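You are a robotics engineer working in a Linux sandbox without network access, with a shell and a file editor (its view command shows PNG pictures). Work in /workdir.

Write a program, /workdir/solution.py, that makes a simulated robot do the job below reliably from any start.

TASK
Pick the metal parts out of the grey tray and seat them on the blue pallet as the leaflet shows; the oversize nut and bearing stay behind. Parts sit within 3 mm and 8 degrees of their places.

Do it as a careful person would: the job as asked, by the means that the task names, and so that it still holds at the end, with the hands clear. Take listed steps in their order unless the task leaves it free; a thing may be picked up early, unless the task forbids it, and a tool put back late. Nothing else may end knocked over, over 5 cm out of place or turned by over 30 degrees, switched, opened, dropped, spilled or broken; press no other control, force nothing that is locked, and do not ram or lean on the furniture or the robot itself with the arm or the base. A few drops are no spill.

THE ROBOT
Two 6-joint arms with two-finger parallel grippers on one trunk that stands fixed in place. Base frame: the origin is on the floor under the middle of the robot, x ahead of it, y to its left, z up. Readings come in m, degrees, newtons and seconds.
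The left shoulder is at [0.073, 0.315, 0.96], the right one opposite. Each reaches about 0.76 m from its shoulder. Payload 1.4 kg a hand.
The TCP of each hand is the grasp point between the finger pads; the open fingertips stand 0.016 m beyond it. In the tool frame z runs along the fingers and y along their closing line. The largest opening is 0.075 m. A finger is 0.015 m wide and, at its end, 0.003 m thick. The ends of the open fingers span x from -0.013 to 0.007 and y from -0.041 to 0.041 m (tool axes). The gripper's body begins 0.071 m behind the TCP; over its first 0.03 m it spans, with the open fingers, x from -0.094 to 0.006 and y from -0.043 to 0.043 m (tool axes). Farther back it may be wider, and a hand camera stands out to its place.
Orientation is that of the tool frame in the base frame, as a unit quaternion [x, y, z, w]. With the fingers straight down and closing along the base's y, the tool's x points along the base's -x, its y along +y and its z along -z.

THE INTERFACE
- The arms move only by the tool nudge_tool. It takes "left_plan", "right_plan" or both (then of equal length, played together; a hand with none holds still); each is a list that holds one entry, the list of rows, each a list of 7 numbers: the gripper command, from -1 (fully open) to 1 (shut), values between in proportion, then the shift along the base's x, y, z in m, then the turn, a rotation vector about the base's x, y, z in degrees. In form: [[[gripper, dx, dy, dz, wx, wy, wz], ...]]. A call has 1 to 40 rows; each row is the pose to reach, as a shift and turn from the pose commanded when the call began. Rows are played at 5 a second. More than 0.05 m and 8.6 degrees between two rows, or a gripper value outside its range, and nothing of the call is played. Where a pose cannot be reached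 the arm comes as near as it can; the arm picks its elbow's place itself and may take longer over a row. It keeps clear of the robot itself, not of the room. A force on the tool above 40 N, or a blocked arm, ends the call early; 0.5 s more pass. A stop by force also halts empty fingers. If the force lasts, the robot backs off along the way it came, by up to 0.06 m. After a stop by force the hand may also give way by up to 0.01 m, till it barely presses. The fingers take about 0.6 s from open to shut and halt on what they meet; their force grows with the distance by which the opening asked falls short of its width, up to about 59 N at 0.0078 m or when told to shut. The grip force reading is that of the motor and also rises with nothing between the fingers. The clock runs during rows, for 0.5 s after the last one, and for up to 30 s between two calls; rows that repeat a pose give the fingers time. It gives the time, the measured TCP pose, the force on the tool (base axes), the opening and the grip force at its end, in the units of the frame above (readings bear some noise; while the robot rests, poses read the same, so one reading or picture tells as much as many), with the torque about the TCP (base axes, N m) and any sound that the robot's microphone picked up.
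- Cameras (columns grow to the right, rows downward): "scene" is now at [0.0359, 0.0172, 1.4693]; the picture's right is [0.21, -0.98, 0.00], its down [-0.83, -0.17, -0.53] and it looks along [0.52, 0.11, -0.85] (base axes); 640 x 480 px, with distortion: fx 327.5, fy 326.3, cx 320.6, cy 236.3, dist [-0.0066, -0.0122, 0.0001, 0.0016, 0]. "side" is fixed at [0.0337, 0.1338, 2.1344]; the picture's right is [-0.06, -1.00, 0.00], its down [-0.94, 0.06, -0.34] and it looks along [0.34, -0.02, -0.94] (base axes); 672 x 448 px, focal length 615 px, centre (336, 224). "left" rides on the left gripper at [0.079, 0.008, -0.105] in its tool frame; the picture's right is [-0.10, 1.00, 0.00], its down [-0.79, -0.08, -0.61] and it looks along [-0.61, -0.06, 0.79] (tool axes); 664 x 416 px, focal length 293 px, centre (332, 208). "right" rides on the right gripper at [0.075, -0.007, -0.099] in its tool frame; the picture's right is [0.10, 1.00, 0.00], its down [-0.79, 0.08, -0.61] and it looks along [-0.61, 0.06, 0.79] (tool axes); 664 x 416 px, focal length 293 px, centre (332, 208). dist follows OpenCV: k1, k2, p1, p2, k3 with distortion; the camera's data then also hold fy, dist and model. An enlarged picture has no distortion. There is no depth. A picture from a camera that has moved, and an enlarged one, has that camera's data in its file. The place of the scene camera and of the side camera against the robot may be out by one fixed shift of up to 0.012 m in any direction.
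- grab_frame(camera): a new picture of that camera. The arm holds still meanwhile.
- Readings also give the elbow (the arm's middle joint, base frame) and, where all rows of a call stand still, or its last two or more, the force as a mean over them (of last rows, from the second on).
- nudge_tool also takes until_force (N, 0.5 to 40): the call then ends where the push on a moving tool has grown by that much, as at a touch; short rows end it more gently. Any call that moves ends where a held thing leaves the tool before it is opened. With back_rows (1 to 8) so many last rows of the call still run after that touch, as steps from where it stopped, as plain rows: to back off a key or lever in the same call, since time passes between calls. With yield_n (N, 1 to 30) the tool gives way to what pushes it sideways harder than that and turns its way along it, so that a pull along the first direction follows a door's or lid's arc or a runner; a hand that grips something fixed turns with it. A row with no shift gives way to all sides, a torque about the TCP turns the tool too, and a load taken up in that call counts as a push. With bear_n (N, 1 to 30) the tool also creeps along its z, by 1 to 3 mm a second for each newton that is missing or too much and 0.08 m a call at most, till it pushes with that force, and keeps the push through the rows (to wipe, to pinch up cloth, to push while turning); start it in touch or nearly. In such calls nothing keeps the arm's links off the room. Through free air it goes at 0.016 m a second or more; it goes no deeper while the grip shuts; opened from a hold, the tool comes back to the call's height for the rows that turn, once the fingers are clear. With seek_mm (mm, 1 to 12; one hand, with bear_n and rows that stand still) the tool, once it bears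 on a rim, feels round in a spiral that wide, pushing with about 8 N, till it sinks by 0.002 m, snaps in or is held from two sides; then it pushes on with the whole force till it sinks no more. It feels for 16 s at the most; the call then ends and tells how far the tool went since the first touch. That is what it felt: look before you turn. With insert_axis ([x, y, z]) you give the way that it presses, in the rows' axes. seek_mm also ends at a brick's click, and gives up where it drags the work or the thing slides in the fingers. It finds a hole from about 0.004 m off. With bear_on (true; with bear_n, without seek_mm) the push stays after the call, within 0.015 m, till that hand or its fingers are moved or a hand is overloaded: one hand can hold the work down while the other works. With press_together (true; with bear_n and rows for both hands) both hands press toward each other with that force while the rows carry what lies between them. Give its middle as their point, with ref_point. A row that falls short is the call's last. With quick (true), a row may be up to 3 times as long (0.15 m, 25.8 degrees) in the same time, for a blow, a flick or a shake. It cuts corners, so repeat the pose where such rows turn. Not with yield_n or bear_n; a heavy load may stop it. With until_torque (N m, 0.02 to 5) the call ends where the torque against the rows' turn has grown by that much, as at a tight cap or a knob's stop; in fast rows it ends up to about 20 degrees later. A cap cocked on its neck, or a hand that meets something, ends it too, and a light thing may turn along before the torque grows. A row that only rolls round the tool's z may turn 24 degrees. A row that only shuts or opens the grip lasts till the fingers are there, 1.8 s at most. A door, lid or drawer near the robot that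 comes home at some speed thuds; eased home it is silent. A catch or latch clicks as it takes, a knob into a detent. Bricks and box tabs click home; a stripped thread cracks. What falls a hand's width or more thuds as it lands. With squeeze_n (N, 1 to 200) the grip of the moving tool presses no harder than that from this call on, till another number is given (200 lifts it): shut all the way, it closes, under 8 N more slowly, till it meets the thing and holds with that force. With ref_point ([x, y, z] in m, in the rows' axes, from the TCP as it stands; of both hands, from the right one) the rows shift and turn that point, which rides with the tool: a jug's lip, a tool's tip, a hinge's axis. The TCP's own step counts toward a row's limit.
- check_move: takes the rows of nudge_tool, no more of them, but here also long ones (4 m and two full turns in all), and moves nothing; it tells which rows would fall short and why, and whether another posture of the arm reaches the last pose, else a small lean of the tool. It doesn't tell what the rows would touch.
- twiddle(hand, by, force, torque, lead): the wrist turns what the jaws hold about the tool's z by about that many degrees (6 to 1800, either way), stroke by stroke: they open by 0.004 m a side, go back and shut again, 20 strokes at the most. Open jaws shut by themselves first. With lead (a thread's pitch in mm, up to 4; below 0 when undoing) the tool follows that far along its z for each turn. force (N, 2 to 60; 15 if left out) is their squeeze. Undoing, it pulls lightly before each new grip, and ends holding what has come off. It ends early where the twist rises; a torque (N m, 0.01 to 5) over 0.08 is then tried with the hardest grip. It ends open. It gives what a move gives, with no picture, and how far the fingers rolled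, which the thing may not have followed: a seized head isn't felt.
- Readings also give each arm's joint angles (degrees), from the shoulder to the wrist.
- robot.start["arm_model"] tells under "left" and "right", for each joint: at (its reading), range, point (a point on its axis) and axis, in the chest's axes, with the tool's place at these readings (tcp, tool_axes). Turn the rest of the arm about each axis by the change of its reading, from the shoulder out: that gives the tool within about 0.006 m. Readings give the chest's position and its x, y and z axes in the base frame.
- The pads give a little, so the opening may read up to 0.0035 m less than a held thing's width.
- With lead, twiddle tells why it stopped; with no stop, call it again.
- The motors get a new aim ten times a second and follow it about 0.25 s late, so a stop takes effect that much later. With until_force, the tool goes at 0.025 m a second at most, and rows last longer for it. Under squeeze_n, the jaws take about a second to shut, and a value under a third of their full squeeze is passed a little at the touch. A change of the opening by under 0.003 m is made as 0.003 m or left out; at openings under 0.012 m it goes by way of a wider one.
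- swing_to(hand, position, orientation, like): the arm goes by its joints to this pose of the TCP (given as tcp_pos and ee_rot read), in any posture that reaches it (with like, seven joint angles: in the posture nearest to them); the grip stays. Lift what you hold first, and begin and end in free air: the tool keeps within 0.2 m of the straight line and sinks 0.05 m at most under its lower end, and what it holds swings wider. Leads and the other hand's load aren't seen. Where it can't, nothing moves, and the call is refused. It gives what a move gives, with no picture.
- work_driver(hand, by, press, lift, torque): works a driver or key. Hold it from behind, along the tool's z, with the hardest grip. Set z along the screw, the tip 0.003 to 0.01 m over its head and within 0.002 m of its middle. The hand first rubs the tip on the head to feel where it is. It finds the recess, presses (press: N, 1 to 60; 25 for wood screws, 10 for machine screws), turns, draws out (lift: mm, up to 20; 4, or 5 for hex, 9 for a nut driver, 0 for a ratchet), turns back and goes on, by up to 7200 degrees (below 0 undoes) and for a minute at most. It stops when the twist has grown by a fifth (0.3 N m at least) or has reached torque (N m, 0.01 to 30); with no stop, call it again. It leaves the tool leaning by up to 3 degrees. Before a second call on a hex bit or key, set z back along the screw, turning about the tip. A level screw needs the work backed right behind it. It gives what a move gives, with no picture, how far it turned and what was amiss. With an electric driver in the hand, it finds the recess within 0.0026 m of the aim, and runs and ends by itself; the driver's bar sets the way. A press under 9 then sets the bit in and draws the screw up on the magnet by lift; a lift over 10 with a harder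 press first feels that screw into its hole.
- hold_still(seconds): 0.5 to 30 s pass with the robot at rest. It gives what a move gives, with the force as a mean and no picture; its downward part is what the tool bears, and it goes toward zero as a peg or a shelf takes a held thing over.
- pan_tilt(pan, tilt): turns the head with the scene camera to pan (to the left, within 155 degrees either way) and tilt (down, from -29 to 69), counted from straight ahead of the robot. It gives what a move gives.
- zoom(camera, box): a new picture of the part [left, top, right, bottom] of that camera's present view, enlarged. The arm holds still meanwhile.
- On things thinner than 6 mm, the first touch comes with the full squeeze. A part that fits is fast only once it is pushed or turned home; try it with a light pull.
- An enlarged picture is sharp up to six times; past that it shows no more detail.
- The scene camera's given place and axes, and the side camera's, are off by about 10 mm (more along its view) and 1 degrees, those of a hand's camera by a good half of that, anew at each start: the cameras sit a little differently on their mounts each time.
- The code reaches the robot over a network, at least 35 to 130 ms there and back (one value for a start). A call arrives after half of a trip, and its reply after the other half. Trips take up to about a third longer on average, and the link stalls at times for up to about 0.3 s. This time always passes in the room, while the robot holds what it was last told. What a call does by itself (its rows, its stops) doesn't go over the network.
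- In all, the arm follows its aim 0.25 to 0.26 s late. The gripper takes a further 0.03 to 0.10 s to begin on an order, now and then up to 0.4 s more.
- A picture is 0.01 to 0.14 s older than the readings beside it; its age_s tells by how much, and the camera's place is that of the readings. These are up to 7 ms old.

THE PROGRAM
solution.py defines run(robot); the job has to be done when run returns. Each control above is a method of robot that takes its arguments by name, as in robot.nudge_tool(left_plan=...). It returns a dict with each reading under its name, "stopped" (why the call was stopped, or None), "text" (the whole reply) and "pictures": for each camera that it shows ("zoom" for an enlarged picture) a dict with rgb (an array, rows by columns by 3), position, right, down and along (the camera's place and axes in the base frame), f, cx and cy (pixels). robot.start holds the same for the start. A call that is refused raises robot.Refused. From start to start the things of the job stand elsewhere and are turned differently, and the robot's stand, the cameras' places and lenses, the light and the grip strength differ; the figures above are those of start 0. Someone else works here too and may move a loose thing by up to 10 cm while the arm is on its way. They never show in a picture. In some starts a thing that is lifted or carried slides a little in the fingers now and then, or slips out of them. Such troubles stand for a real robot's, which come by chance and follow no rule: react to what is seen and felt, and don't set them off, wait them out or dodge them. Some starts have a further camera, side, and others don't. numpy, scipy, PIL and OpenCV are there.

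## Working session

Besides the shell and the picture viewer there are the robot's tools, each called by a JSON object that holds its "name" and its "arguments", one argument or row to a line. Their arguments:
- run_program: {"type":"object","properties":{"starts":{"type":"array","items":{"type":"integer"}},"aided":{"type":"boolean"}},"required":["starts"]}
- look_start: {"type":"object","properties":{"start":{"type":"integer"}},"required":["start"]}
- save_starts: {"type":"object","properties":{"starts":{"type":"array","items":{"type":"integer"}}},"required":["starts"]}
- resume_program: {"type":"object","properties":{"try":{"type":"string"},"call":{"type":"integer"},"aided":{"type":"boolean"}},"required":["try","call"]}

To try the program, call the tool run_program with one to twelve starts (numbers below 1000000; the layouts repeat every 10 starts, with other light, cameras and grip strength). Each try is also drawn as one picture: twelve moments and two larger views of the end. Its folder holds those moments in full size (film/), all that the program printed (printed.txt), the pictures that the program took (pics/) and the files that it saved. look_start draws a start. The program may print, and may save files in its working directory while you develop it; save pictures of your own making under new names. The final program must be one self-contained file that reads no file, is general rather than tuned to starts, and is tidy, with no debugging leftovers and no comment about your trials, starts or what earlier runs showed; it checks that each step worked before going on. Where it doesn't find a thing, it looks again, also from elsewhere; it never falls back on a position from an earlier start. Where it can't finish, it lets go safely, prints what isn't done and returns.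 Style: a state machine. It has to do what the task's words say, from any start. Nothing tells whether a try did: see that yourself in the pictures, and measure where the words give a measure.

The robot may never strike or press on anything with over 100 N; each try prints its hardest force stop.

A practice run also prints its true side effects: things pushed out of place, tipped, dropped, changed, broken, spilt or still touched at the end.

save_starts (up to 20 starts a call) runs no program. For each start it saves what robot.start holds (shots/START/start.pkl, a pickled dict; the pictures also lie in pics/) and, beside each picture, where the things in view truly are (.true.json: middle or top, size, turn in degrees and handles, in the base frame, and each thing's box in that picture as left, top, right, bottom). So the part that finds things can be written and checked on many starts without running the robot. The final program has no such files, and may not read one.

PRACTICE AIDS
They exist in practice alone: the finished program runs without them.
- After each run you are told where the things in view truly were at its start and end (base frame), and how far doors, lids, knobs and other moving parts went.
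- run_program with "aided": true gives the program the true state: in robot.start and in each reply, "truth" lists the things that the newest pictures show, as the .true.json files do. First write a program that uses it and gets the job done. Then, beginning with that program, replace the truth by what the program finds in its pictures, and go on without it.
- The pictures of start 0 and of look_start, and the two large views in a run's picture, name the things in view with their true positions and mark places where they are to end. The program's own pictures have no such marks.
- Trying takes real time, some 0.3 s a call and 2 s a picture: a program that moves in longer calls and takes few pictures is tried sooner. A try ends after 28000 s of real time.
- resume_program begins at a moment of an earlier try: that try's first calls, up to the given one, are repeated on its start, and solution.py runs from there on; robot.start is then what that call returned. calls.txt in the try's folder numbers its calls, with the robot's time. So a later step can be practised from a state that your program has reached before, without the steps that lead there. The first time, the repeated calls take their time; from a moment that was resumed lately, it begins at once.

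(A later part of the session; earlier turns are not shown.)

```bash
cd /workdir/dev; wc -l kin.py vis.py shapes.py pallet.py arm.py find.py plan.py job.py rec.py; cat build.sh; cat kin.py vis.py
```

```text
  160 kin.py
  276 vis.py
  205 shapes.py
  125 pallet.py
  292 arm.py
  321 find.py
  221 plan.py
  249 job.py
   45 rec.py
 1894 total
#!/bin/bash
cd /workdir/dev; cat kin.py vis.py shapes.py pallet.py arm.py find.py plan.py ${1:-job.py} rec.py > ../solution.py; python -m py_compile ../solution.py && wc -l ../solution.py
"""Seats the drive kit's parts from the grey tray on the blue pallet, in the leaflet's order.

A state machine (class Job) surveys the table with the head camera, plans one move, carries it out under the hand
cameras and surveys again. Lengths are in metres and angles in radians; poses are 4 x 4 matrices.
"""
import collections
import functools
import itertools
import math

import cv2
import numpy as np
from scipy.optimize import least_squares
from scipy.spatial import cKDTree
from scipy.spatial.transform import Rotation

# ---------------------------------------------------------------- geometry

MM, DEG = 0.001, math.pi / 180
X, Y, Z = np.eye(3)


def rot(vectors):
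    """Rotation matrices of rotation vectors."""
    vectors = np.asarray(vectors, float)
    if vectors.ndim == 1:
        return cv2.Rodrigues(vectors)[0]
    return Rotation.from_rotvec(vectors.reshape(-1, 3)).as_matrix().reshape(vectors.shape + (3,))


def rotvec(matrix):
    return Rotation.from_matrix(matrix).as_rotvec()


def about(axis, angles):
    return rot(np.multiply.outer(angles, axis))


def pose(matrix=np.eye(3), shift=(0, 0, 0)):
    out = np.zeros(np.broadcast_shapes(np.shape(matrix)[:-2], np.shape(shift)[:-1]) + (4, 4))
    out[..., :3, :3], out[..., :3, 3], out[..., 3, 3] = matrix, shift, 1
    return out


def inv(frame):
    back = np.swapaxes(frame[..., :3, :3], -1, -2)
    return pose(back, -(back @ frame[..., :3, 3:])[..., 0])


def apply(frame, points):
    """Points of a frame (or of each of many frames) in the frame outside it."""
    shift = frame[:3, 3] if frame.ndim == 2 else frame[..., None, :3, 3]
    return np.asarray(points, float) @ np.swapaxes(frame[..., :3, :3], -1, -2) + shift


def raised(frame, height):
    return pose(shift=np.multiply.outer(height, Z)) @ frame


def turned(frame, matrix):
    """The frame turned about its own origin, by a rotation given in the outer axes."""
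    return pose(matrix @ frame[..., :3, :3], frame[..., :3, 3])


def moved(frame, step):
    return frame @ pose(rot(step[..., 3:]), step[..., :3])


def step_between(frame, other):
    change = inv(frame) @ other
    return np.concatenate([change[..., :3, 3], rotvec(change[..., :3, :3])], -1)


def unit(vector):
    vector = np.asarray(vector, float)
    return vector / (np.linalg.norm(vector, axis=-1, keepdims=True) + 1e-12)


def length(vector):
    return np.linalg.norm(vector, axis=-1)


def onto(vector, other):
    """The shortest rotation that takes one direction onto another."""
    axis = np.cross(vector, other)
    return rot(unit(axis) * math.atan2(length(axis), np.dot(vector, other)))


def levelled(frame, up=Z):
    """The frame tipped so that its direction up points straight up."""
    return turned(frame, onto(frame[:3, :3] @ up, Z))


def wrap(angle, period=2 * math.pi):
    return (angle + period / 2) % period - period / 2


def span(reach, step):
    """Values from -reach to reach, with zero among them."""
    return np.arange(-int(reach / step + 0.01), int(reach / step + 0.01) + 1) * step


def grid(*axes):
    return np.stack(np.meshgrid(*axes, indexing="ij"), -1).reshape(-1, len(axes))


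def corners(half_sizes):
    return grid(*[[-half, half] for half in half_sizes])


# ---------------------------------------------------------------- kinematics

SIDE = {"left": -1.0, "right": 1.0}
DOWN = np.diag([-1.0, 1.0, -1.0])
UPPER, FORE, FORE_SKEW = 0.264, math.hypot(0.245, 0.06), math.atan2(0.06, 0.245)
WRIST, HAND, CRANK = 0.074, 0.1663, 0.044
LOW = np.array([-148, -88, 2, -88, 2, -118]) * DEG
HIGH = np.array([173, 118, 175, 88, 178, 118]) * DEG


def shoulder(hand):
    return np.array([0.06, -0.3 * SIDE[hand], 0.96])


def links(hand, q):
    """The frames of the six joints and of the tool, for joint angles."""
    s, frames, frame = SIDE[hand], [], pose(shift=shoulder(hand))
    axes = (s * Z, Y, Y, Y, -s * X, -s * Z)
    steps = (0 * X, 0.02 * X, UPPER * Z, [0.245, 0, 0.06], -WRIST * Z, 0 * X)
    for axis, step, turn in zip(axes, steps, np.moveaxis(q - np.array([0, 0, 90, 90, 90, 0]) * DEG, -1, 0)):
        frame = frame @ pose(about(axis, turn), step)
        frames.append(frame)
    return frames + [frame @ pose(DOWN, [-CRANK, 0, -HAND])]


def forward(hand, q):
    return links(hand, q)[-1]


def inverse(hand, tools):
    """Joint angles (elbow up) for tool poses; not a number beyond the arm's length."""
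    s, axes = SIDE[hand], tools[..., :3, :3]
    x, y, z = np.moveaxis(tools[..., :3, 3] + axes @ [-CRANK, 0, -HAND] - shoulder(hand), -1, 0)
    yaw = np.arctan2(y, x)
    cos, sin = np.cos(yaw)[..., None], np.sin(yaw)[..., None]
    outward, across = cos * axes[..., 0, :] + sin * axes[..., 1, :], cos * axes[..., 1, :] - sin * axes[..., 0, :]
    roll = -np.arcsin(np.clip(across[..., 2], -1, 1))
    pitch = np.arctan2(-outward[..., 2], -axes[..., 2, 2])
    spin = np.arctan2(across[..., 0], across[..., 1])
    reach, height = np.hypot(x, y) - 0.02 + WRIST * np.sin(pitch), z + WRIST * np.cos(pitch)
    bend = (reach ** 2 + height ** 2 - UPPER ** 2 - FORE ** 2) / (2 * UPPER * FORE)
    bend = np.arccos(np.where(np.abs(bend) <= 1, bend, np.nan))
    lean = np.arctan2(reach, height) - np.arctan2(FORE * np.sin(bend), UPPER + FORE * np.cos(bend))
    elbow = bend + FORE_SKEW
    return np.stack([s * yaw, lean, elbow, pitch - lean - elbow + math.pi, math.pi / 2 + s * roll, s * spin], -1)


def tool_turn(yaw, pitch):
    """Fingers down, leaning by pitch toward the direction yaw, closing line level."""
    return about(Z, yaw) @ about(-Y, pitch) @ DOWN

# ---------------------------------------------------------------- pictures

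GAMMA = 2.2
ANY, BRIGHT_IN, DARK_IN, BLUE_IN, BLUE_OUT = range(5)


class View:
    """One picture with its lens, the camera's pose, and a test for what the camera's own hand hides."""

    def __init__(self, picture):
        self.rgb = np.ascontiguousarray(picture["rgb"][:, :, :3]).astype(np.float32) / 255
        self.focal = np.array([picture["f"], picture.get("fy", picture["f"])], float)
        self.centre = np.array([picture["cx"], picture["cy"]], float)
        self.size = np.array(self.rgb.shape[1::-1])
        axes = np.array([picture["right"], picture["down"], picture["along"]], float).T
        self.frame = pose(Rotation.from_matrix(axes).as_matrix(), picture["position"])
        if picture.get("dist") is not None:
            lens = np.array([[self.focal[0], 0, self.centre[0]], [0, self.focal[1], self.centre[1]], [0, 0, 1]])
            self.rgb = cv2.undistort(self.rgb, lens, np.array(picture["dist"], float))
        self.blurred = {}
        self.hides = lambda points: np.zeros(len(points), bool)

    def smooth(self, sigma):
        if sigma not in self.blurred:
            self.blurred[sigma] = cv2.GaussianBlur(self.rgb ** GAMMA, (0, 0), sigma)
        return self.blurred[sigma]

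    def inside(self, points):
        return (points - self.frame[:3, 3]) @ self.frame[:3, :3]

    def pixels(self, points):
        points = self.inside(points)
        return points[..., :2] / np.maximum(points[..., 2:], 1e-3) * self.focal + self.centre

    def scale(self, points):
        """Pixels per metre at these points."""
        return self.focal[0] / np.maximum(self.inside(points)[..., 2], 0.02)

    def rays(self, pixels):
        flat = (np.asarray(pixels, float) - self.centre) / self.focal
        return np.concatenate([flat, np.ones_like(flat[..., :1])], -1)

    def on_plane(self, pixels, height):
        """Where the pixels' rays meet the level plane at that height."""
        rays = self.rays(pixels) @ self.frame[:3, :3].T
        return self.frame[:3, 3] + rays * (height - self.frame[2, 3]) / np.minimum(rays[..., 2:], -1e-3)

    def holds(self, pixels, margin=0.0):
        return ((pixels >= margin) & (pixels <= self.size - 1 - margin)).all(-1)

    def sample(self, pixels, sigma=0.7):
        pixels = np.asarray(pixels, np.float32)
        return cv2.remap(self.smooth(sigma), pixels[..., 0], pixels[..., 1], cv2.INTER_LINEAR,
                         borderMode=cv2.BORDER_REPLICATE)

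    def silhouette(self, points, margin=0.0):
        """A mask of what the points' convex hull covers, widened by a margin (m)."""
        mask = np.zeros(self.rgb.shape[:2], np.uint8)
        outline = cv2.convexHull(np.round(np.clip(self.pixels(points), -4000, 4000) * 8).astype(np.int32))
        cv2.fillConvexPoly(mask, outline, 1, cv2.LINE_8, 3)
        if margin:
            cv2.polylines(mask, [outline], True, 1, 2 * round(margin * self.scale(points.mean(0))) + 1, cv2.LINE_8, 3)
        return mask.astype(bool)


class Edges:
    """Sample points on a model's edges, each with the edge's run, its outer side and its look."""

    def __init__(self):
        self.groups = []

    def add(self, points, along, out, look, seen=True, weight=1.0):
        n = len(points)
        self.groups.append([np.broadcast_to(v, shape) for v, shape in (
            (points, (n, 3)), (along, (n, 3)), (out, (n, 3)), (look, n), (seen, n), (weight, n))])

    def done(self):
        self.points, self.along, self.out, self.look, self.seen, self.weight = (
            np.concatenate(column) for column in zip(*self.groups))
        return self


def circle(radius, count):
    turn = (np.arange(count) + 0.5) * 2 * math.pi / count
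    out = np.stack([np.cos(turn), np.sin(turn), 0 * turn], 1)
    return radius * out, out


def polygon(vertices, spacing, margin):
    """Points along a counter-clockwise polygon, clear of its corners, and their outward normals."""
    points, outs = [], []
    vertices = np.c_[vertices, np.zeros(len(vertices))]
    for a, b, count in zip(vertices, np.roll(vertices, -1, 0), spacing):
        run = unit(b - a)
        points.append(np.linspace(a + margin * run, b - margin * run, count))
        outs.append(np.tile(np.cross(run, Z), (count, 1)))
    return np.vstack(points), np.vstack(outs)


def rectangle(long, wide, counts, margin):
    return polygon(np.array([[1, -1], [1, 1], [-1, 1], [-1, -1]]) * [long / 2, wide / 2],
                   [counts[1], counts[0]] * 2, margin)


def hexagon(flats, count, margin):
    turn = np.arange(6) * math.pi / 3
    return polygon(np.c_[np.cos(turn), np.sin(turn)] * flats / math.sqrt(3), [count] * 6, margin)


def stadium(long, wide, count):
    arc, out = circle(wide / 2, 2 * count)
    arc = arc + np.sign(out[:, :1]) * X * (long - wide) / 2
    run = np.linspace(-1, 1, count)[:, None] * X * (long - wide) / 2
    return (np.vstack([arc, run + Y * wide / 2, run - Y * wide / 2]),
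            np.vstack([out, np.tile(Y, (count, 1)), np.tile(-Y, (count, 1))]))


def flanks(eye, radius, low, high, count):
    """The two outlines of an upright cylinder, seen from eye."""
    spread = math.acos(min(1.0, radius / max(math.hypot(eye[0], eye[1]), 1e-6)))
    turn = math.atan2(eye[1], eye[0]) + np.repeat([spread, -spread], count)
    out = np.stack([np.cos(turn), np.sin(turn), 0 * turn], 1)
    return radius * out + np.tile(np.linspace(low, high, count), 2)[:, None] * Z, out


def facing(points, normals, eye):
    return (unit(eye - points) * unit(normals)).sum(-1)


def behind_cylinder(points, eye, base, radius, height):
    """Which points an upright cylinder hides from eye."""
    start, run = points - base, eye - points
    rise = np.where(np.abs(run[:, 2]) < 1e-9, 1e-9, run[:, 2])
    ends = np.clip(np.sort(np.stack([-start[:, 2] / rise, (height - start[:, 2]) / rise]), 0), 0, 1)
    step = np.clip(-(start[:, :2] * run[:, :2]).sum(1) / ((run[:, :2] ** 2).sum(1) + 1e-12), *ends)
    return (ends[1] > ends[0]) & (np.linalg.norm(start[:, :2] + step[:, None] * run[:, :2], axis=1) < radius)


def response(change, look):
    """How strongly a colour change, from the inner to the outer side, has the expected look."""
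    light = change.mean(-1)
    blue = change[..., 2] - change[..., 0]
    look = look.reshape(look.shape + (1,) * (light.ndim - 1))
    return np.select([look == ANY, look == BRIGHT_IN, look == DARK_IN, look == BLUE_IN],
                     [np.sqrt((change ** 2).mean(-1)), -light, light, -0.7 * blue], 0.7 * blue)


def projected(view, frame, edges):
    """The edge points in the room and in the picture, and their outward normals in the picture."""
    points = apply(frame, edges.points)
    pixels = view.pixels(points)
    run = unit(view.pixels(points + 1e-4 * edges.along @ frame[:3, :3].T) - pixels)
    normals = run[:, ::-1] * [1, -1]
    outward = view.pixels(points + 1e-4 * edges.out @ frame[:3, :3].T) - pixels
    return points, pixels, normals * np.where((normals * outward).sum(1) < 0, -1, 1)[:, None]


def edges_in_sight(model, view, frame):
    edges = model.edges(apply(inv(frame), view.frame[:3, 3]))
    points = apply(frame, edges.points)
    edges.seen = edges.seen & (view.inside(points)[:, 2] > 0.03) & ~view.hides(points)
    return edges


def find_edges(view, frame, edges, reach):
    """Searches across each model edge, by reach (m), for the picture's edge."""
    points, pixels, normals = projected(view, frame, edges)
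    index = np.flatnonzero(edges.seen & view.holds(pixels, 4))
    if not len(index):
        return index, np.zeros((0, 2)), np.zeros((0, 2)), np.zeros(0)
    pixels, normals = pixels[index], normals[index]
    extent = np.clip(reach * view.scale(points[index]), 1.8, 40)
    half = int(np.ceil(extent.max())) + 2
    steps = np.arange(-half, half + 1.0)
    line = pixels[:, None] + steps[:, None] * normals[:, None]
    side = (normals[:, ::-1] * [1.2, -1.2])[:, None]
    profile = sum(view.sample(line + k * side) for k in (-1, 0, 1)) / 3
    levels = profile.mean(1, keepdims=True) + 0.004
    boost = np.where(edges.look[index, None, None] == ANY, (levels.max(-1, keepdims=True) / levels) ** (1 - 1 / GAMMA), 1)
    power = response((profile[:, 2:] - profile[:, :-2]) * boost, edges.look[index])
    steps = steps[2:-2]
    middle = power[:, 1:-1]
    peak = (middle >= power[:, :-2]) & (middle >= power[:, 2:]) & (middle > 0)
    peak &= (np.abs(steps) <= extent[:, None]) & view.holds(line[:, 2:-2], 1)
    level = cv2.blur(profile.max(-1), (5, 1))[:, 2:-2]
    contrast = np.maximum(middle, 0) / (GAMMA * (level + 0.004) ** (1 - 1 / GAMMA))
    merit = peak * np.sqrt(contrast) * np.exp(-0.7 * (steps / extent[:, None]) ** 2)
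    best, rows = merit.argmax(1), np.arange(len(index))
    before, top, after = (power[rows, best + k] for k in range(3))
    offset = steps[best] + np.clip(0.5 * (after - before) / np.maximum(2 * top - before - after, 1e-6), -0.5, 0.5)
    strength = np.clip((contrast[rows, best] - 0.015) / 0.06, 0, 1) * (merit[rows, best] > 0)
    return index, pixels + offset[:, None] * normals, normals, strength


class Fit:
    """A fitted pose, the share and the count of its edge points that were found, and its covariance."""

    def __init__(self, frame, share=0.0, count=0, covariance=None):
        self.frame, self.share, self.count, self.covariance = frame, share, count, covariance


def fit_edges(model, view, frame, covariance, reaches, prior=None):
    """Moves a model's pose until its edges lie on those of the picture, searching ever less far (reaches, mm).

    covariance: how far the pose may lie from the prior, along and about the model's axes.
    """
    prior = frame if prior is None else prior
    stiffness = np.linalg.inv(covariance)
    result = Fit(frame)
    for reach in np.array(reaches) * MM:
        edges = edges_in_sight(model, view, frame)
        index, pixels, normals, strength = find_edges(view, frame, edges, reach)
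        if (strength > 0).sum() < 6:
            return Fit(frame)
        points, weight, targets = edges.points[index], edges.weight[index], view.rays(pixels)[:, :2]
        for _ in range(4):
            inside = view.inside(apply(frame, points))
            depth = inside[:, 2]
            flat = inside[:, :2] / depth[:, None]
            miss = ((flat - targets) * normals).sum(1) * depth
            pull = np.c_[normals, -(normals * flat).sum(1)] @ view.frame[:3, :3].T @ frame[:3, :3]
            rows = np.c_[pull, np.cross(points, pull)]
            noise = np.hypot(0.5 * depth / view.focal[0], 0.12 * MM)
            width = np.maximum(noise * 1.5, reach * 0.3)
            trust = strength * weight / (1 + (miss / width) ** 2) ** 2 / np.maximum(noise, reach * 0.2) ** 2 / 3
            information = rows.T @ (rows * trust[:, None]) + stiffness
            slope = rows.T @ (trust * miss) + stiffness @ step_between(prior, frame)
            frame = moved(frame, -np.linalg.solve(information, slope))
        good = strength * (np.abs(miss) < 2.5 * noise)
        result = Fit(frame, (good * weight).sum() / weight.sum(), good.sum(), np.linalg.inv(information))
    return result


def rank(model, view, frames, blur):
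    """Scores many poses, all like the middle one, by the contrast across the model's edges, blurred by blur (m)."""
    frame = frames[len(frames) // 2]
    edges = edges_in_sight(model, view, frame)
    index = np.flatnonzero(edges.seen)
    index = index[::max(1, len(index) // 150)]
    if not len(index):
        return np.zeros(len(frames))
    normals = projected(view, frame, edges)[2][index]
    sigma = max(0.7, round(2 * blur * view.scale(frame[:3, 3])) / 2)
    pixels = np.clip(view.pixels(apply(frames, edges.points[index])), -100, 2000)
    inner, outer = (view.sample(pixels + k * sigma * normals, sigma) ** (1 / GAMMA) for k in (-1, 1))
    contrast = response((outer - inner).transpose(1, 0, 2), edges.look[index]).T
    return (np.tanh(np.maximum(contrast, 0) / 0.15) * view.holds(pixels) * edges.weight[index]).mean(1)


def distinct(frames, scores, count, apart, radius):
    """The best poses that differ by more than apart, judged at the origin and at radius from it."""
    marks = apply(frames, radius * np.array([0 * X, X, Z]))
    scores, chosen = scores.copy(), []
    while len(chosen) < count and scores.max() > 0:
        best = scores.argmax()
        chosen.append(frames[best])
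        scores[length(marks - marks[best]).max(1) < apart] = 0
    return chosen


def search(model, view, frame, centre, reach, step, turns=(0.0,), count=1):
    """The likeliest poses of a thing shifted over its ground and turned about centre."""
    shifts = pose(shift=grid(span(reach, step), span(reach, step), [0]) + centre)
    frames = [shifts @ pose(rot(turn * Z)) @ pose(shift=-centre) @ frame for turn in turns]
    scores = [rank(model, view, group, step / 2) for group in frames]
    return distinct(np.concatenate(frames), np.concatenate(scores), count, 2.2 * step, 0.02)


def spread(up, slide, sink, turn, tip):
    """The covariance of a pose: across and along the direction up (in its own frame), about it and off it."""
    upward = np.outer(up, up)
    covariance = np.zeros((6, 6))
    covariance[:3, :3] = slide ** 2 * (np.eye(3) - upward) + sink ** 2 * upward
    covariance[3:, 3:] = tip ** 2 * (np.eye(3) - upward) + turn ** 2 * upward
    return covariance
```

```bash
cd /workdir/dev; cat shapes.py pallet.py
```

```text
# ---------------------------------------------------------------- the parts' shapes

MARCH = np.cumsum(np.linspace(0.3, 3.2, 34)) * MM


class Solid:
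    """A part in its own frame: z is up when it is seated, the origin is the middle of its foot."""

    def unhidden(self, edges, eye):
        index = np.flatnonzero(edges.seen)
        points = edges.points[index]
        ray = points[:, None] + unit(eye - points)[:, None] * MARCH[:, None]
        edges.seen = edges.seen.copy()
        edges.seen[index] = ~self.contains(ray).any(1)
        return edges


class Turned(Solid):
    """A solid of revolution; profile is its section (radius, height in mm), counter-clockwise."""

    def __init__(self, profile, marks=(), plain=(), count=40):
        self.profile = np.array(profile, float) * MM
        self.marks, self.plain, self.count = marks, plain, count
        self.radius, self.height = self.profile.max(0)
        rings = [circle(radius, 16)[0] + height * Z for radius, height in self.profile]
        self.hull, self.pieces = np.vstack(rings), [np.vstack(pair) for pair in zip(rings, rings[1:])]
        section = np.zeros((int(self.height * 1e4) + 3, int(self.radius * 1e4) + 3), np.uint8)
        cv2.fillPoly(section, [np.round(self.profile * 1e4).astype(np.int32) + [0, 1]], 1)
        self.section = cv2.erode(section, np.ones((3, 3), np.uint8)).astype(bool)

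    def contains(self, points):
        rows = np.clip(points[..., 2] * 1e4 + 1.5, 0, self.section.shape[0] - 1).astype(int)
        columns = np.minimum(np.hypot(points[..., 0], points[..., 1]) * 1e4 + 0.5, self.section.shape[1] - 1)
        return self.section[rows, columns.astype(int)]

    def edges(self, eye):
        edges = Edges()
        runs = np.roll(self.profile, -1, 0) - self.profile
        _, out = circle(1, self.count)
        along = np.cross(Z, out)
        for i, (radius, height) in enumerate(self.profile):
            if radius > 0 and i not in self.plain:
                points = radius * out + height * Z
                faces = [facing(points, run[1] * out - run[0] * Z, eye) for run in (runs[i - 1], runs[i])]
                widths = [face * np.linalg.norm(run) for face, run in zip(faces, (runs[i - 1], runs[i]))]
                outline = faces[0] * faces[1] < 0
                edges.add(points, along, out, ANY, (outline & (np.maximum(*faces) > 0.08))
                          | (np.minimum(*widths) > 0.35 * MM), np.where(outline, 1.0, 0.6))
            if abs(runs[i][0]) < 1e-7 and runs[i][1] > 4 * MM:
                points, side = flanks(eye, radius, height + MM, height + runs[i][1] - MM, int(runs[i][1] / MM / 1.5))
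                edges.add(points, Z, side, ANY, math.hypot(eye[0], eye[1]) > 2 * radius)
        for radius, height, look in self.marks:
            edges.add((radius * out + height * Z) * MM, along, out, look, True, 1.5)
        return self.unhidden(edges.done(), eye)

    def gleam(self, eye, up):
        """For one that lies on its side: the points that mirror the room above, and points just outside its outline."""
        inner, outer = [], []
        _, out = circle(1, 36)
        for (radius, low), (other, high) in zip(self.profile, self.profile[1:]):
            if radius == other and high > low + 0.5 * MM:
                toward = unit(eye - (low + high) / 2 * Z)
                shows = out[(out @ toward > 0.3) & (2 * (out @ toward) * (out @ up) - toward @ up > 0.25)]
                heights = np.linspace(low, high, int((high - low) / MM / 2) + 2)[:, None, None] * Z
                inner.append((radius * shows + heights).reshape(-1, 3))
                outer.append(flanks(eye, radius + 1.5 * MM, low, high, len(heights))[0])
        return np.vstack(inner), np.vstack(outer)


class Key(Solid):
    def __init__(self, *sizes):
        self.length, self.width, self.height, self.chamfer = np.array(sizes) * MM
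        self.radius = self.length / 2
        self.hull = np.vstack([stadium(self.length, self.width, 6)[0] + z * Z for z in (0, self.height)])
        self.pieces = [self.hull]

    def contains(self, points):
        beyond = np.maximum(np.abs(points[..., 0]) - (self.length - self.width) / 2, 0)
        depth = self.width / 2 - np.hypot(beyond, points[..., 1])
        level = self.height / 2 - np.abs(points[..., 2] - self.height / 2)
        return (np.minimum(depth, level) > 1e-4) & (depth + level > self.chamfer + 1e-4)

    def edges(self, eye):
        edges = Edges()
        rim, out = stadium(self.length, self.width, 18)
        along, c = np.cross(Z, out), self.chamfer
        for up, level in ((Z, self.height * Z), (-Z, 0 * Z)):
            flat, wall = facing(rim + level, up, eye), facing(rim + level, out, eye)
            edges.add(rim + level - c * out, along, out, ANY, flat > 0.08)
            edges.add(rim + level - c * up, along, out, ANY, (wall > 0.08) & (flat < 0.08))
        for end in (-1, 1):
            middle = end * X * (self.length - self.width) / 2
            points, side = flanks(eye - middle, self.width / 2, 2 * MM, self.height - 2 * MM, 6)
            edges.add(points + middle, Z, side, ANY, side[:, 0] * end > 0)
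        return self.unhidden(edges.done(), eye)


class Nut(Solid):
    def __init__(self, flats, height, face, slope, mouth, bore):
        self.flats, self.height, self.face, self.mouth, self.bore = np.array([flats, height, face, mouth, bore]) * MM
        self.slope = slope
        self.radius = self.flats / math.sqrt(3)
        self.normals = circle(1, 6)[1]
        self.hull = np.vstack([hexagon(self.flats, 2, 0)[0] + z * Z for z in (0, self.height)])
        self.pieces = [self.hull]

    def contains(self, points):
        radius = np.hypot(points[..., 0], points[..., 1])
        level = self.height / 2 - np.abs(points[..., 2] - self.height / 2) - 1e-4
        cut = np.maximum(np.maximum((radius - self.face) * self.slope, self.mouth - radius), 0)
        return ((points @ self.normals.T).max(-1) < self.flats / 2 - 1e-4) & (radius > self.bore) & (level > cut)

    def edges(self, eye):
        edges = Edges()
        rim, out = hexagon(self.flats, 9, 0.8 * MM)
        drop = np.maximum(np.linalg.norm(rim, axis=1, keepdims=True) - self.face, 0) * self.slope
        mouth, radial = circle(self.mouth, 32)
        for up, level in ((Z, self.height * Z), (-Z, 0 * Z)):
            edges.add(rim + level - drop * up, np.cross(Z, out), out, ANY)
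            edges.add(mouth + level, np.cross(Z, radial), radial, ANY, (eye - level) @ up > 0, 0.6)
        for turn in np.arange(6) * math.pi / 3:
            side = rot(turn * Z) @ X
            points = side * self.radius + np.linspace(2.5 * MM, self.height - 2.5 * MM, 6)[:, None] * Z
            walls = [facing(points, rot(k * math.pi / 6 * Z) @ side, eye) for k in (-1, 1)]
            edges.add(points, Z, side, ANY, np.maximum(*walls) > 0.1, np.where(walls[0] * walls[1] < 0, 1.0, 0.4))
        return self.unhidden(edges.done(), eye)


def ring(bore, radius, height, inner, outer):
    """The section of a ring with these chamfers."""
    return [(bore + inner, 0), (radius - outer, 0), (radius, outer), (radius, height - outer), (radius - outer, height),
            (bore + inner, height), (bore, height - inner), (bore, inner)]


def leaning(degrees):
    """What points up in a part that lies on its side, its top end raised by this angle."""
    return about(-Y, degrees * DEG) @ X


class Kind:
    """A sort of part.

    count: how many of it the kit has. rests: the directions in it that can point up when it lies still.
    sides: how many turns about its axis look alike (0 for a round part). hue: its green over its red, None for steel.
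    holds: for each way to take it, the closing line's turn from its y (degrees), the width between the pads and the
    fingertips' height over its foot (mm).
    """

    def __init__(self, name, count, shape, rests, sides=0, hue=None, holds=()):
        self.name, self.count, self.shape, self.rests = name, count, shape, rests
        self.sides, self.hue, self.holds = sides, hue, holds
        self.middle = shape.height / 2 * Z
        self.turns = pose(about(Z, np.linspace(0, 2 * math.pi, sides or 24, endpoint=False)))

    def resting(self, up, yaws, places):
        """Its poses when it rests this way round, its middle over these points of the ground."""
        frames = pose(about(Z, yaws) @ (onto(up, Z) if up[2] > -0.99 else DOWN))
        return pose(shift=places + ((self.middle - self.shape.hull) @ up).max() * Z) @ frames @ pose(shift=-self.middle)


KINDS = {kind.name: kind for kind in (
    Kind("screw", 2, Turned([(0, 0), (5, 0), (6, 1), (6, 45), (9, 45), (9, 56), (8, 57), (5.4, 57), (5.4, 51), (0, 51)],
                            plain=(3, 7, 8)), [leaning(3.8)], holds=[(0, 18, 44)]),
    Kind("bush", 2, Turned([(8.3, 0), (14.7, 0), (15, 0.3), (15, 2.8), (14.7, 3.1), (11, 3.1), (11, 24.8), (10.8, 25),
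                            (8.2, 25), (8, 24.8), (8, 0.3)]), [Z], hue=0.57, holds=[(0, 22, 9)]),
    Kind("collar", 2, Turned(ring(10, 16, 14, 0.8, 0.75)), [Z], hue=0.88, holds=[(0, 32, 4)]),
    Kind("pulley", 1, Turned([(5, 0), (19, 0), (19, 1), (17, 1), (17, 14), (19, 14), (19, 15), (11.2, 15), (11.2, 25.5),
                              (10.7, 26), (5.65, 26), (5, 25.35)], plain=(3, 4)), [Z], holds=[(0, 22, 17)]),
    Kind("bearing", 1, Turned(ring(10, 23.5, 14, 0.85, 1), marks=[(13.95, 14, BLUE_IN), (19.95, 14, BLUE_OUT)]), [Z],
         hue=0.36, holds=[(0, 47, 6.5)]),
    Kind("nut", 2, Nut(24, 13, 10.7, 0.5, 7.9, 7), [Z], 6, holds=[(0, 24, 6)]),
    Kind("key", 2, Key(56, 20, 12, 0.6), [Z], 2, holds=[(0, 20, 5), (90, 56, 5)]),
    Kind("oversize nut", 1, Nut(32, 18, 14.8, 0.53, 10.9, 9.6), [Z], 6),
    Kind("oversize bearing", 1, Turned(ring(15, 27.5, 13, 1, 1), marks=[(19, 13, BRIGHT_IN), (24, 13, DARK_IN)]), [Z]))}


class Part:
    """A part with its pose; ground is what it lies loose on, sunk how deep it stands in a pocket."""

    def __init__(self, kind, frame, ground=None, sunk=0.0):
        self.kind, self.frame, self.ground, self.sunk = kind, frame, ground, sunk
        self.handled = False

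    @property
    def middle(self):
        return apply(self.frame, self.kind.middle)

    @property
    def up(self):
        return self.frame[2, :3]

    def edges(self, eye):
        """Its edges; its walls mirror the ground, so their outlines count for little."""
        edges = self.kind.shape.edges(eye)
        if self.sunk:
            edges.seen = edges.seen & (edges.points[:, 2] > self.sunk)
        if self.ground or self.sunk:
            heights = edges.points @ self.up
            faint = (heights < heights.min() + 1.6 * MM) | (np.abs(edges.along @ self.up) > 0.9)
            edges.weight = edges.weight * np.where(faint, 0.3, 1.0)
        return edges

    def cover(self, view, margin=0.0):
        return np.any([view.silhouette(apply(self.frame, piece), margin) for piece in self.kind.shape.pieces], 0)

# ---------------------------------------------------------------- the pallet and the tray

class Seat:
    """A place on the pallet: a pin (radius, height) or a pocket (outline, depth), in the pallet's frame."""

    def __init__(self, kind, x, y, pin=None, pocket=None):
        self.kind, self.pin, self.pocket = KINDS[kind], pin, pocket
        self.middle = np.array([x, y, 0]) * MM
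        self.frame = pose(shift=self.middle - (pocket[1] if pocket else 0) * Z)
        self.entry = pin[1] if pin else pocket[1]
        self.filled = False


def leaflet_seats():
    """The seats in the order of the leaflet's steps."""
    hole, ring = (circle(6.5 * MM, 20), 18 * MM), (circle(24 * MM, 48), 5 * MM)
    six, slot = (hexagon(25 * MM, 4, 2 * MM), 5 * MM), (rectangle(57 * MM, 21 * MM, (12, 5), 3 * MM), 4 * MM)
    return [Seat("screw", -96, 54, pocket=hole), Seat("screw", -40, 54, pocket=hole),
            Seat("bush", 30, 54, pin=(7.5 * MM, 16 * MM)), Seat("bush", 92, 54, pin=(7.5 * MM, 16 * MM)),
            Seat("collar", -96, 0, pin=(9.5 * MM, 12 * MM)), Seat("collar", -40, 0, pin=(9.5 * MM, 12 * MM)),
            Seat("pulley", 26, 0, pin=(4.6 * MM, 18 * MM)), Seat("bearing", 92, 2, pocket=ring),
            Seat("nut", -98, -54, pocket=six), Seat("nut", -46, -54, pocket=six),
            Seat("key", 18, -54, pocket=slot), Seat("key", 88, -54, pocket=slot)]


class Pallet:
    """Origin in the middle of the top face, x along the long side, the label toward -y."""

    LENGTH, WIDTH, HEIGHT = 0.26, 0.172, 0.025

    def __init__(self):
        self.seats = leaflet_seats()
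        self.frame = self.view = None
        self.box = corners([self.LENGTH / 2, self.WIDTH / 2, self.HEIGHT / 2]) - self.HEIGHT / 2 * Z

    def part_in(self, seat):
        return Part(seat.kind, self.frame @ seat.frame, sunk=-seat.frame[2, 3])

    def seated(self):
        return [self.part_in(seat) for seat in self.seats if seat.filled]

    def features(self):
        """Outlines, in the room, of all that belongs on the blue face: label, pins, holes and seated parts."""
        yield apply(self.frame, corners([55 * MM, 5.5 * MM, 0]) - 78 * MM * Y)
        for seat in self.seats:
            if seat.filled:
                yield apply(self.frame @ seat.frame, seat.kind.shape.hull)
            elif seat.pin or seat.entry > 10 * MM:
                radius, height = seat.pin or (8 * MM, 0)
                yield apply(self.frame, seat.middle + np.vstack([circle(radius, 12)[0] + z * Z for z in (0, height)]))

    def posts(self):
        """What stands on the pallet, as upright cylinders: foot, radius, height."""
        for seat in self.seats:
            shape = seat.kind.shape
            if seat.filled and isinstance(shape, Key):
                for x in (-18, 0, 18):
                    yield seat.frame[:3, 3] + x * MM * X, shape.width / 2, shape.height
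            elif seat.filled:
                yield seat.frame[:3, 3], shape.radius, shape.height
            elif seat.pin:
                yield (seat.middle, *seat.pin)

    def edges(self, eye):
        edges = Edges()
        rim, out = rectangle(self.LENGTH, self.WIDTH, (40, 26), 8 * MM)
        top = facing(rim, out + Z, eye)[:, None] < 0
        edges.add(rim - 0.9 * MM * np.where(top, out, Z), np.cross(Z, out), out, BLUE_IN, facing(rim, out, eye) < 0)
        rim, out = rectangle(110 * MM, 11 * MM, (20, 3), 2 * MM)
        edges.add(rim - 78 * MM * Y, np.cross(Z, out), out, BLUE_OUT)
        for seat in self.seats:
            if not seat.filled:
                (self.pin_edges if seat.pin else self.pocket_edges)(edges, seat, eye)
        edges.done()
        for foot, radius, height in self.posts():
            own = np.linalg.norm(edges.points[:, :2] - foot[:2], axis=1) < radius + 0.1 * MM
            edges.seen = edges.seen & (own | ~behind_cylinder(edges.points, eye, foot, radius + MM, height + MM))
        return edges

    @staticmethod
    def pin_edges(edges, seat, eye):
        (radius, height), chamfer = seat.pin, 2 * MM
        rim, out = circle(radius, 24)
        rim, along = rim + seat.middle, np.cross(Z, out)
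        wall, cone = facing(rim, out, eye), facing(rim + height * Z, out + Z, eye)
        edges.add(rim, along, out, BLUE_OUT, wall > 0.1)
        edges.add(rim + (height - chamfer) * Z, along, out, BLUE_OUT, (wall < 0) & (cone > 0.05))
        edges.add(rim + height * Z - chamfer * out, along, out, BLUE_OUT, cone < -0.05)
        points, side = flanks(eye - seat.middle, radius, 2 * MM, height - 3 * MM, 5)
        edges.add(points + seat.middle, Z, side, BLUE_OUT, np.linalg.norm((eye - seat.middle)[:2]) > 0.05)

    @staticmethod
    def pocket_edges(edges, seat, eye):
        (rim, out), depth = seat.pocket
        rim, along, deep = rim + seat.middle, np.cross(Z, out), depth > 10 * MM
        wall = facing(rim, -out, eye) > 0.3
        edges.add(rim - 1.4 * MM * Z, along, out, DARK_IN, wall | (deep & (facing(rim, Z - out, eye) > 0.1)), 0.7)
        if not deep:
            edges.add(rim - depth * Z, along, out, BRIGHT_IN, wall, 0.5)


class Tray:
    """Origin in the middle of the rim's top, y along the long side."""

    OUTER, INNER, FOAM = (0.298, 0.398), (0.2701, 0.3681), (0.2633, 0.3621)
    HEIGHT, DEPTH = 0.117, 0.053

    def __init__(self):
        self.frame = self.view = None
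        self.box = corners([*np.divide(self.OUTER, 2), self.HEIGHT / 2]) - self.HEIGHT / 2 * Z

    def edges(self, eye):
        edges = Edges()
        rim, out = rectangle(*self.OUTER, (30, 40), 15 * MM)
        edges.add(rim, np.cross(Z, out), out, ANY, facing(rim, out, eye) < 0)
        rim, out = rectangle(*self.INNER, (36, 48), 10 * MM)
        edges.add(rim, np.cross(Z, out), out, DARK_IN)
        rim, out = rectangle(6.9 * MM, 17.8 * MM, (2, 4), 2 * MM)
        for middle in corners([0.1426, 0.127, 0])[::2]:
            edges.add(rim + middle, np.cross(Z, out), out, ANY)
        return edges.done()

    def outline(self, sizes, depth=0.0, margin=0.0):
        return apply(self.frame, corners([sizes[0] / 2 + margin, sizes[1] / 2 + margin, 0]) - depth * Z)
```

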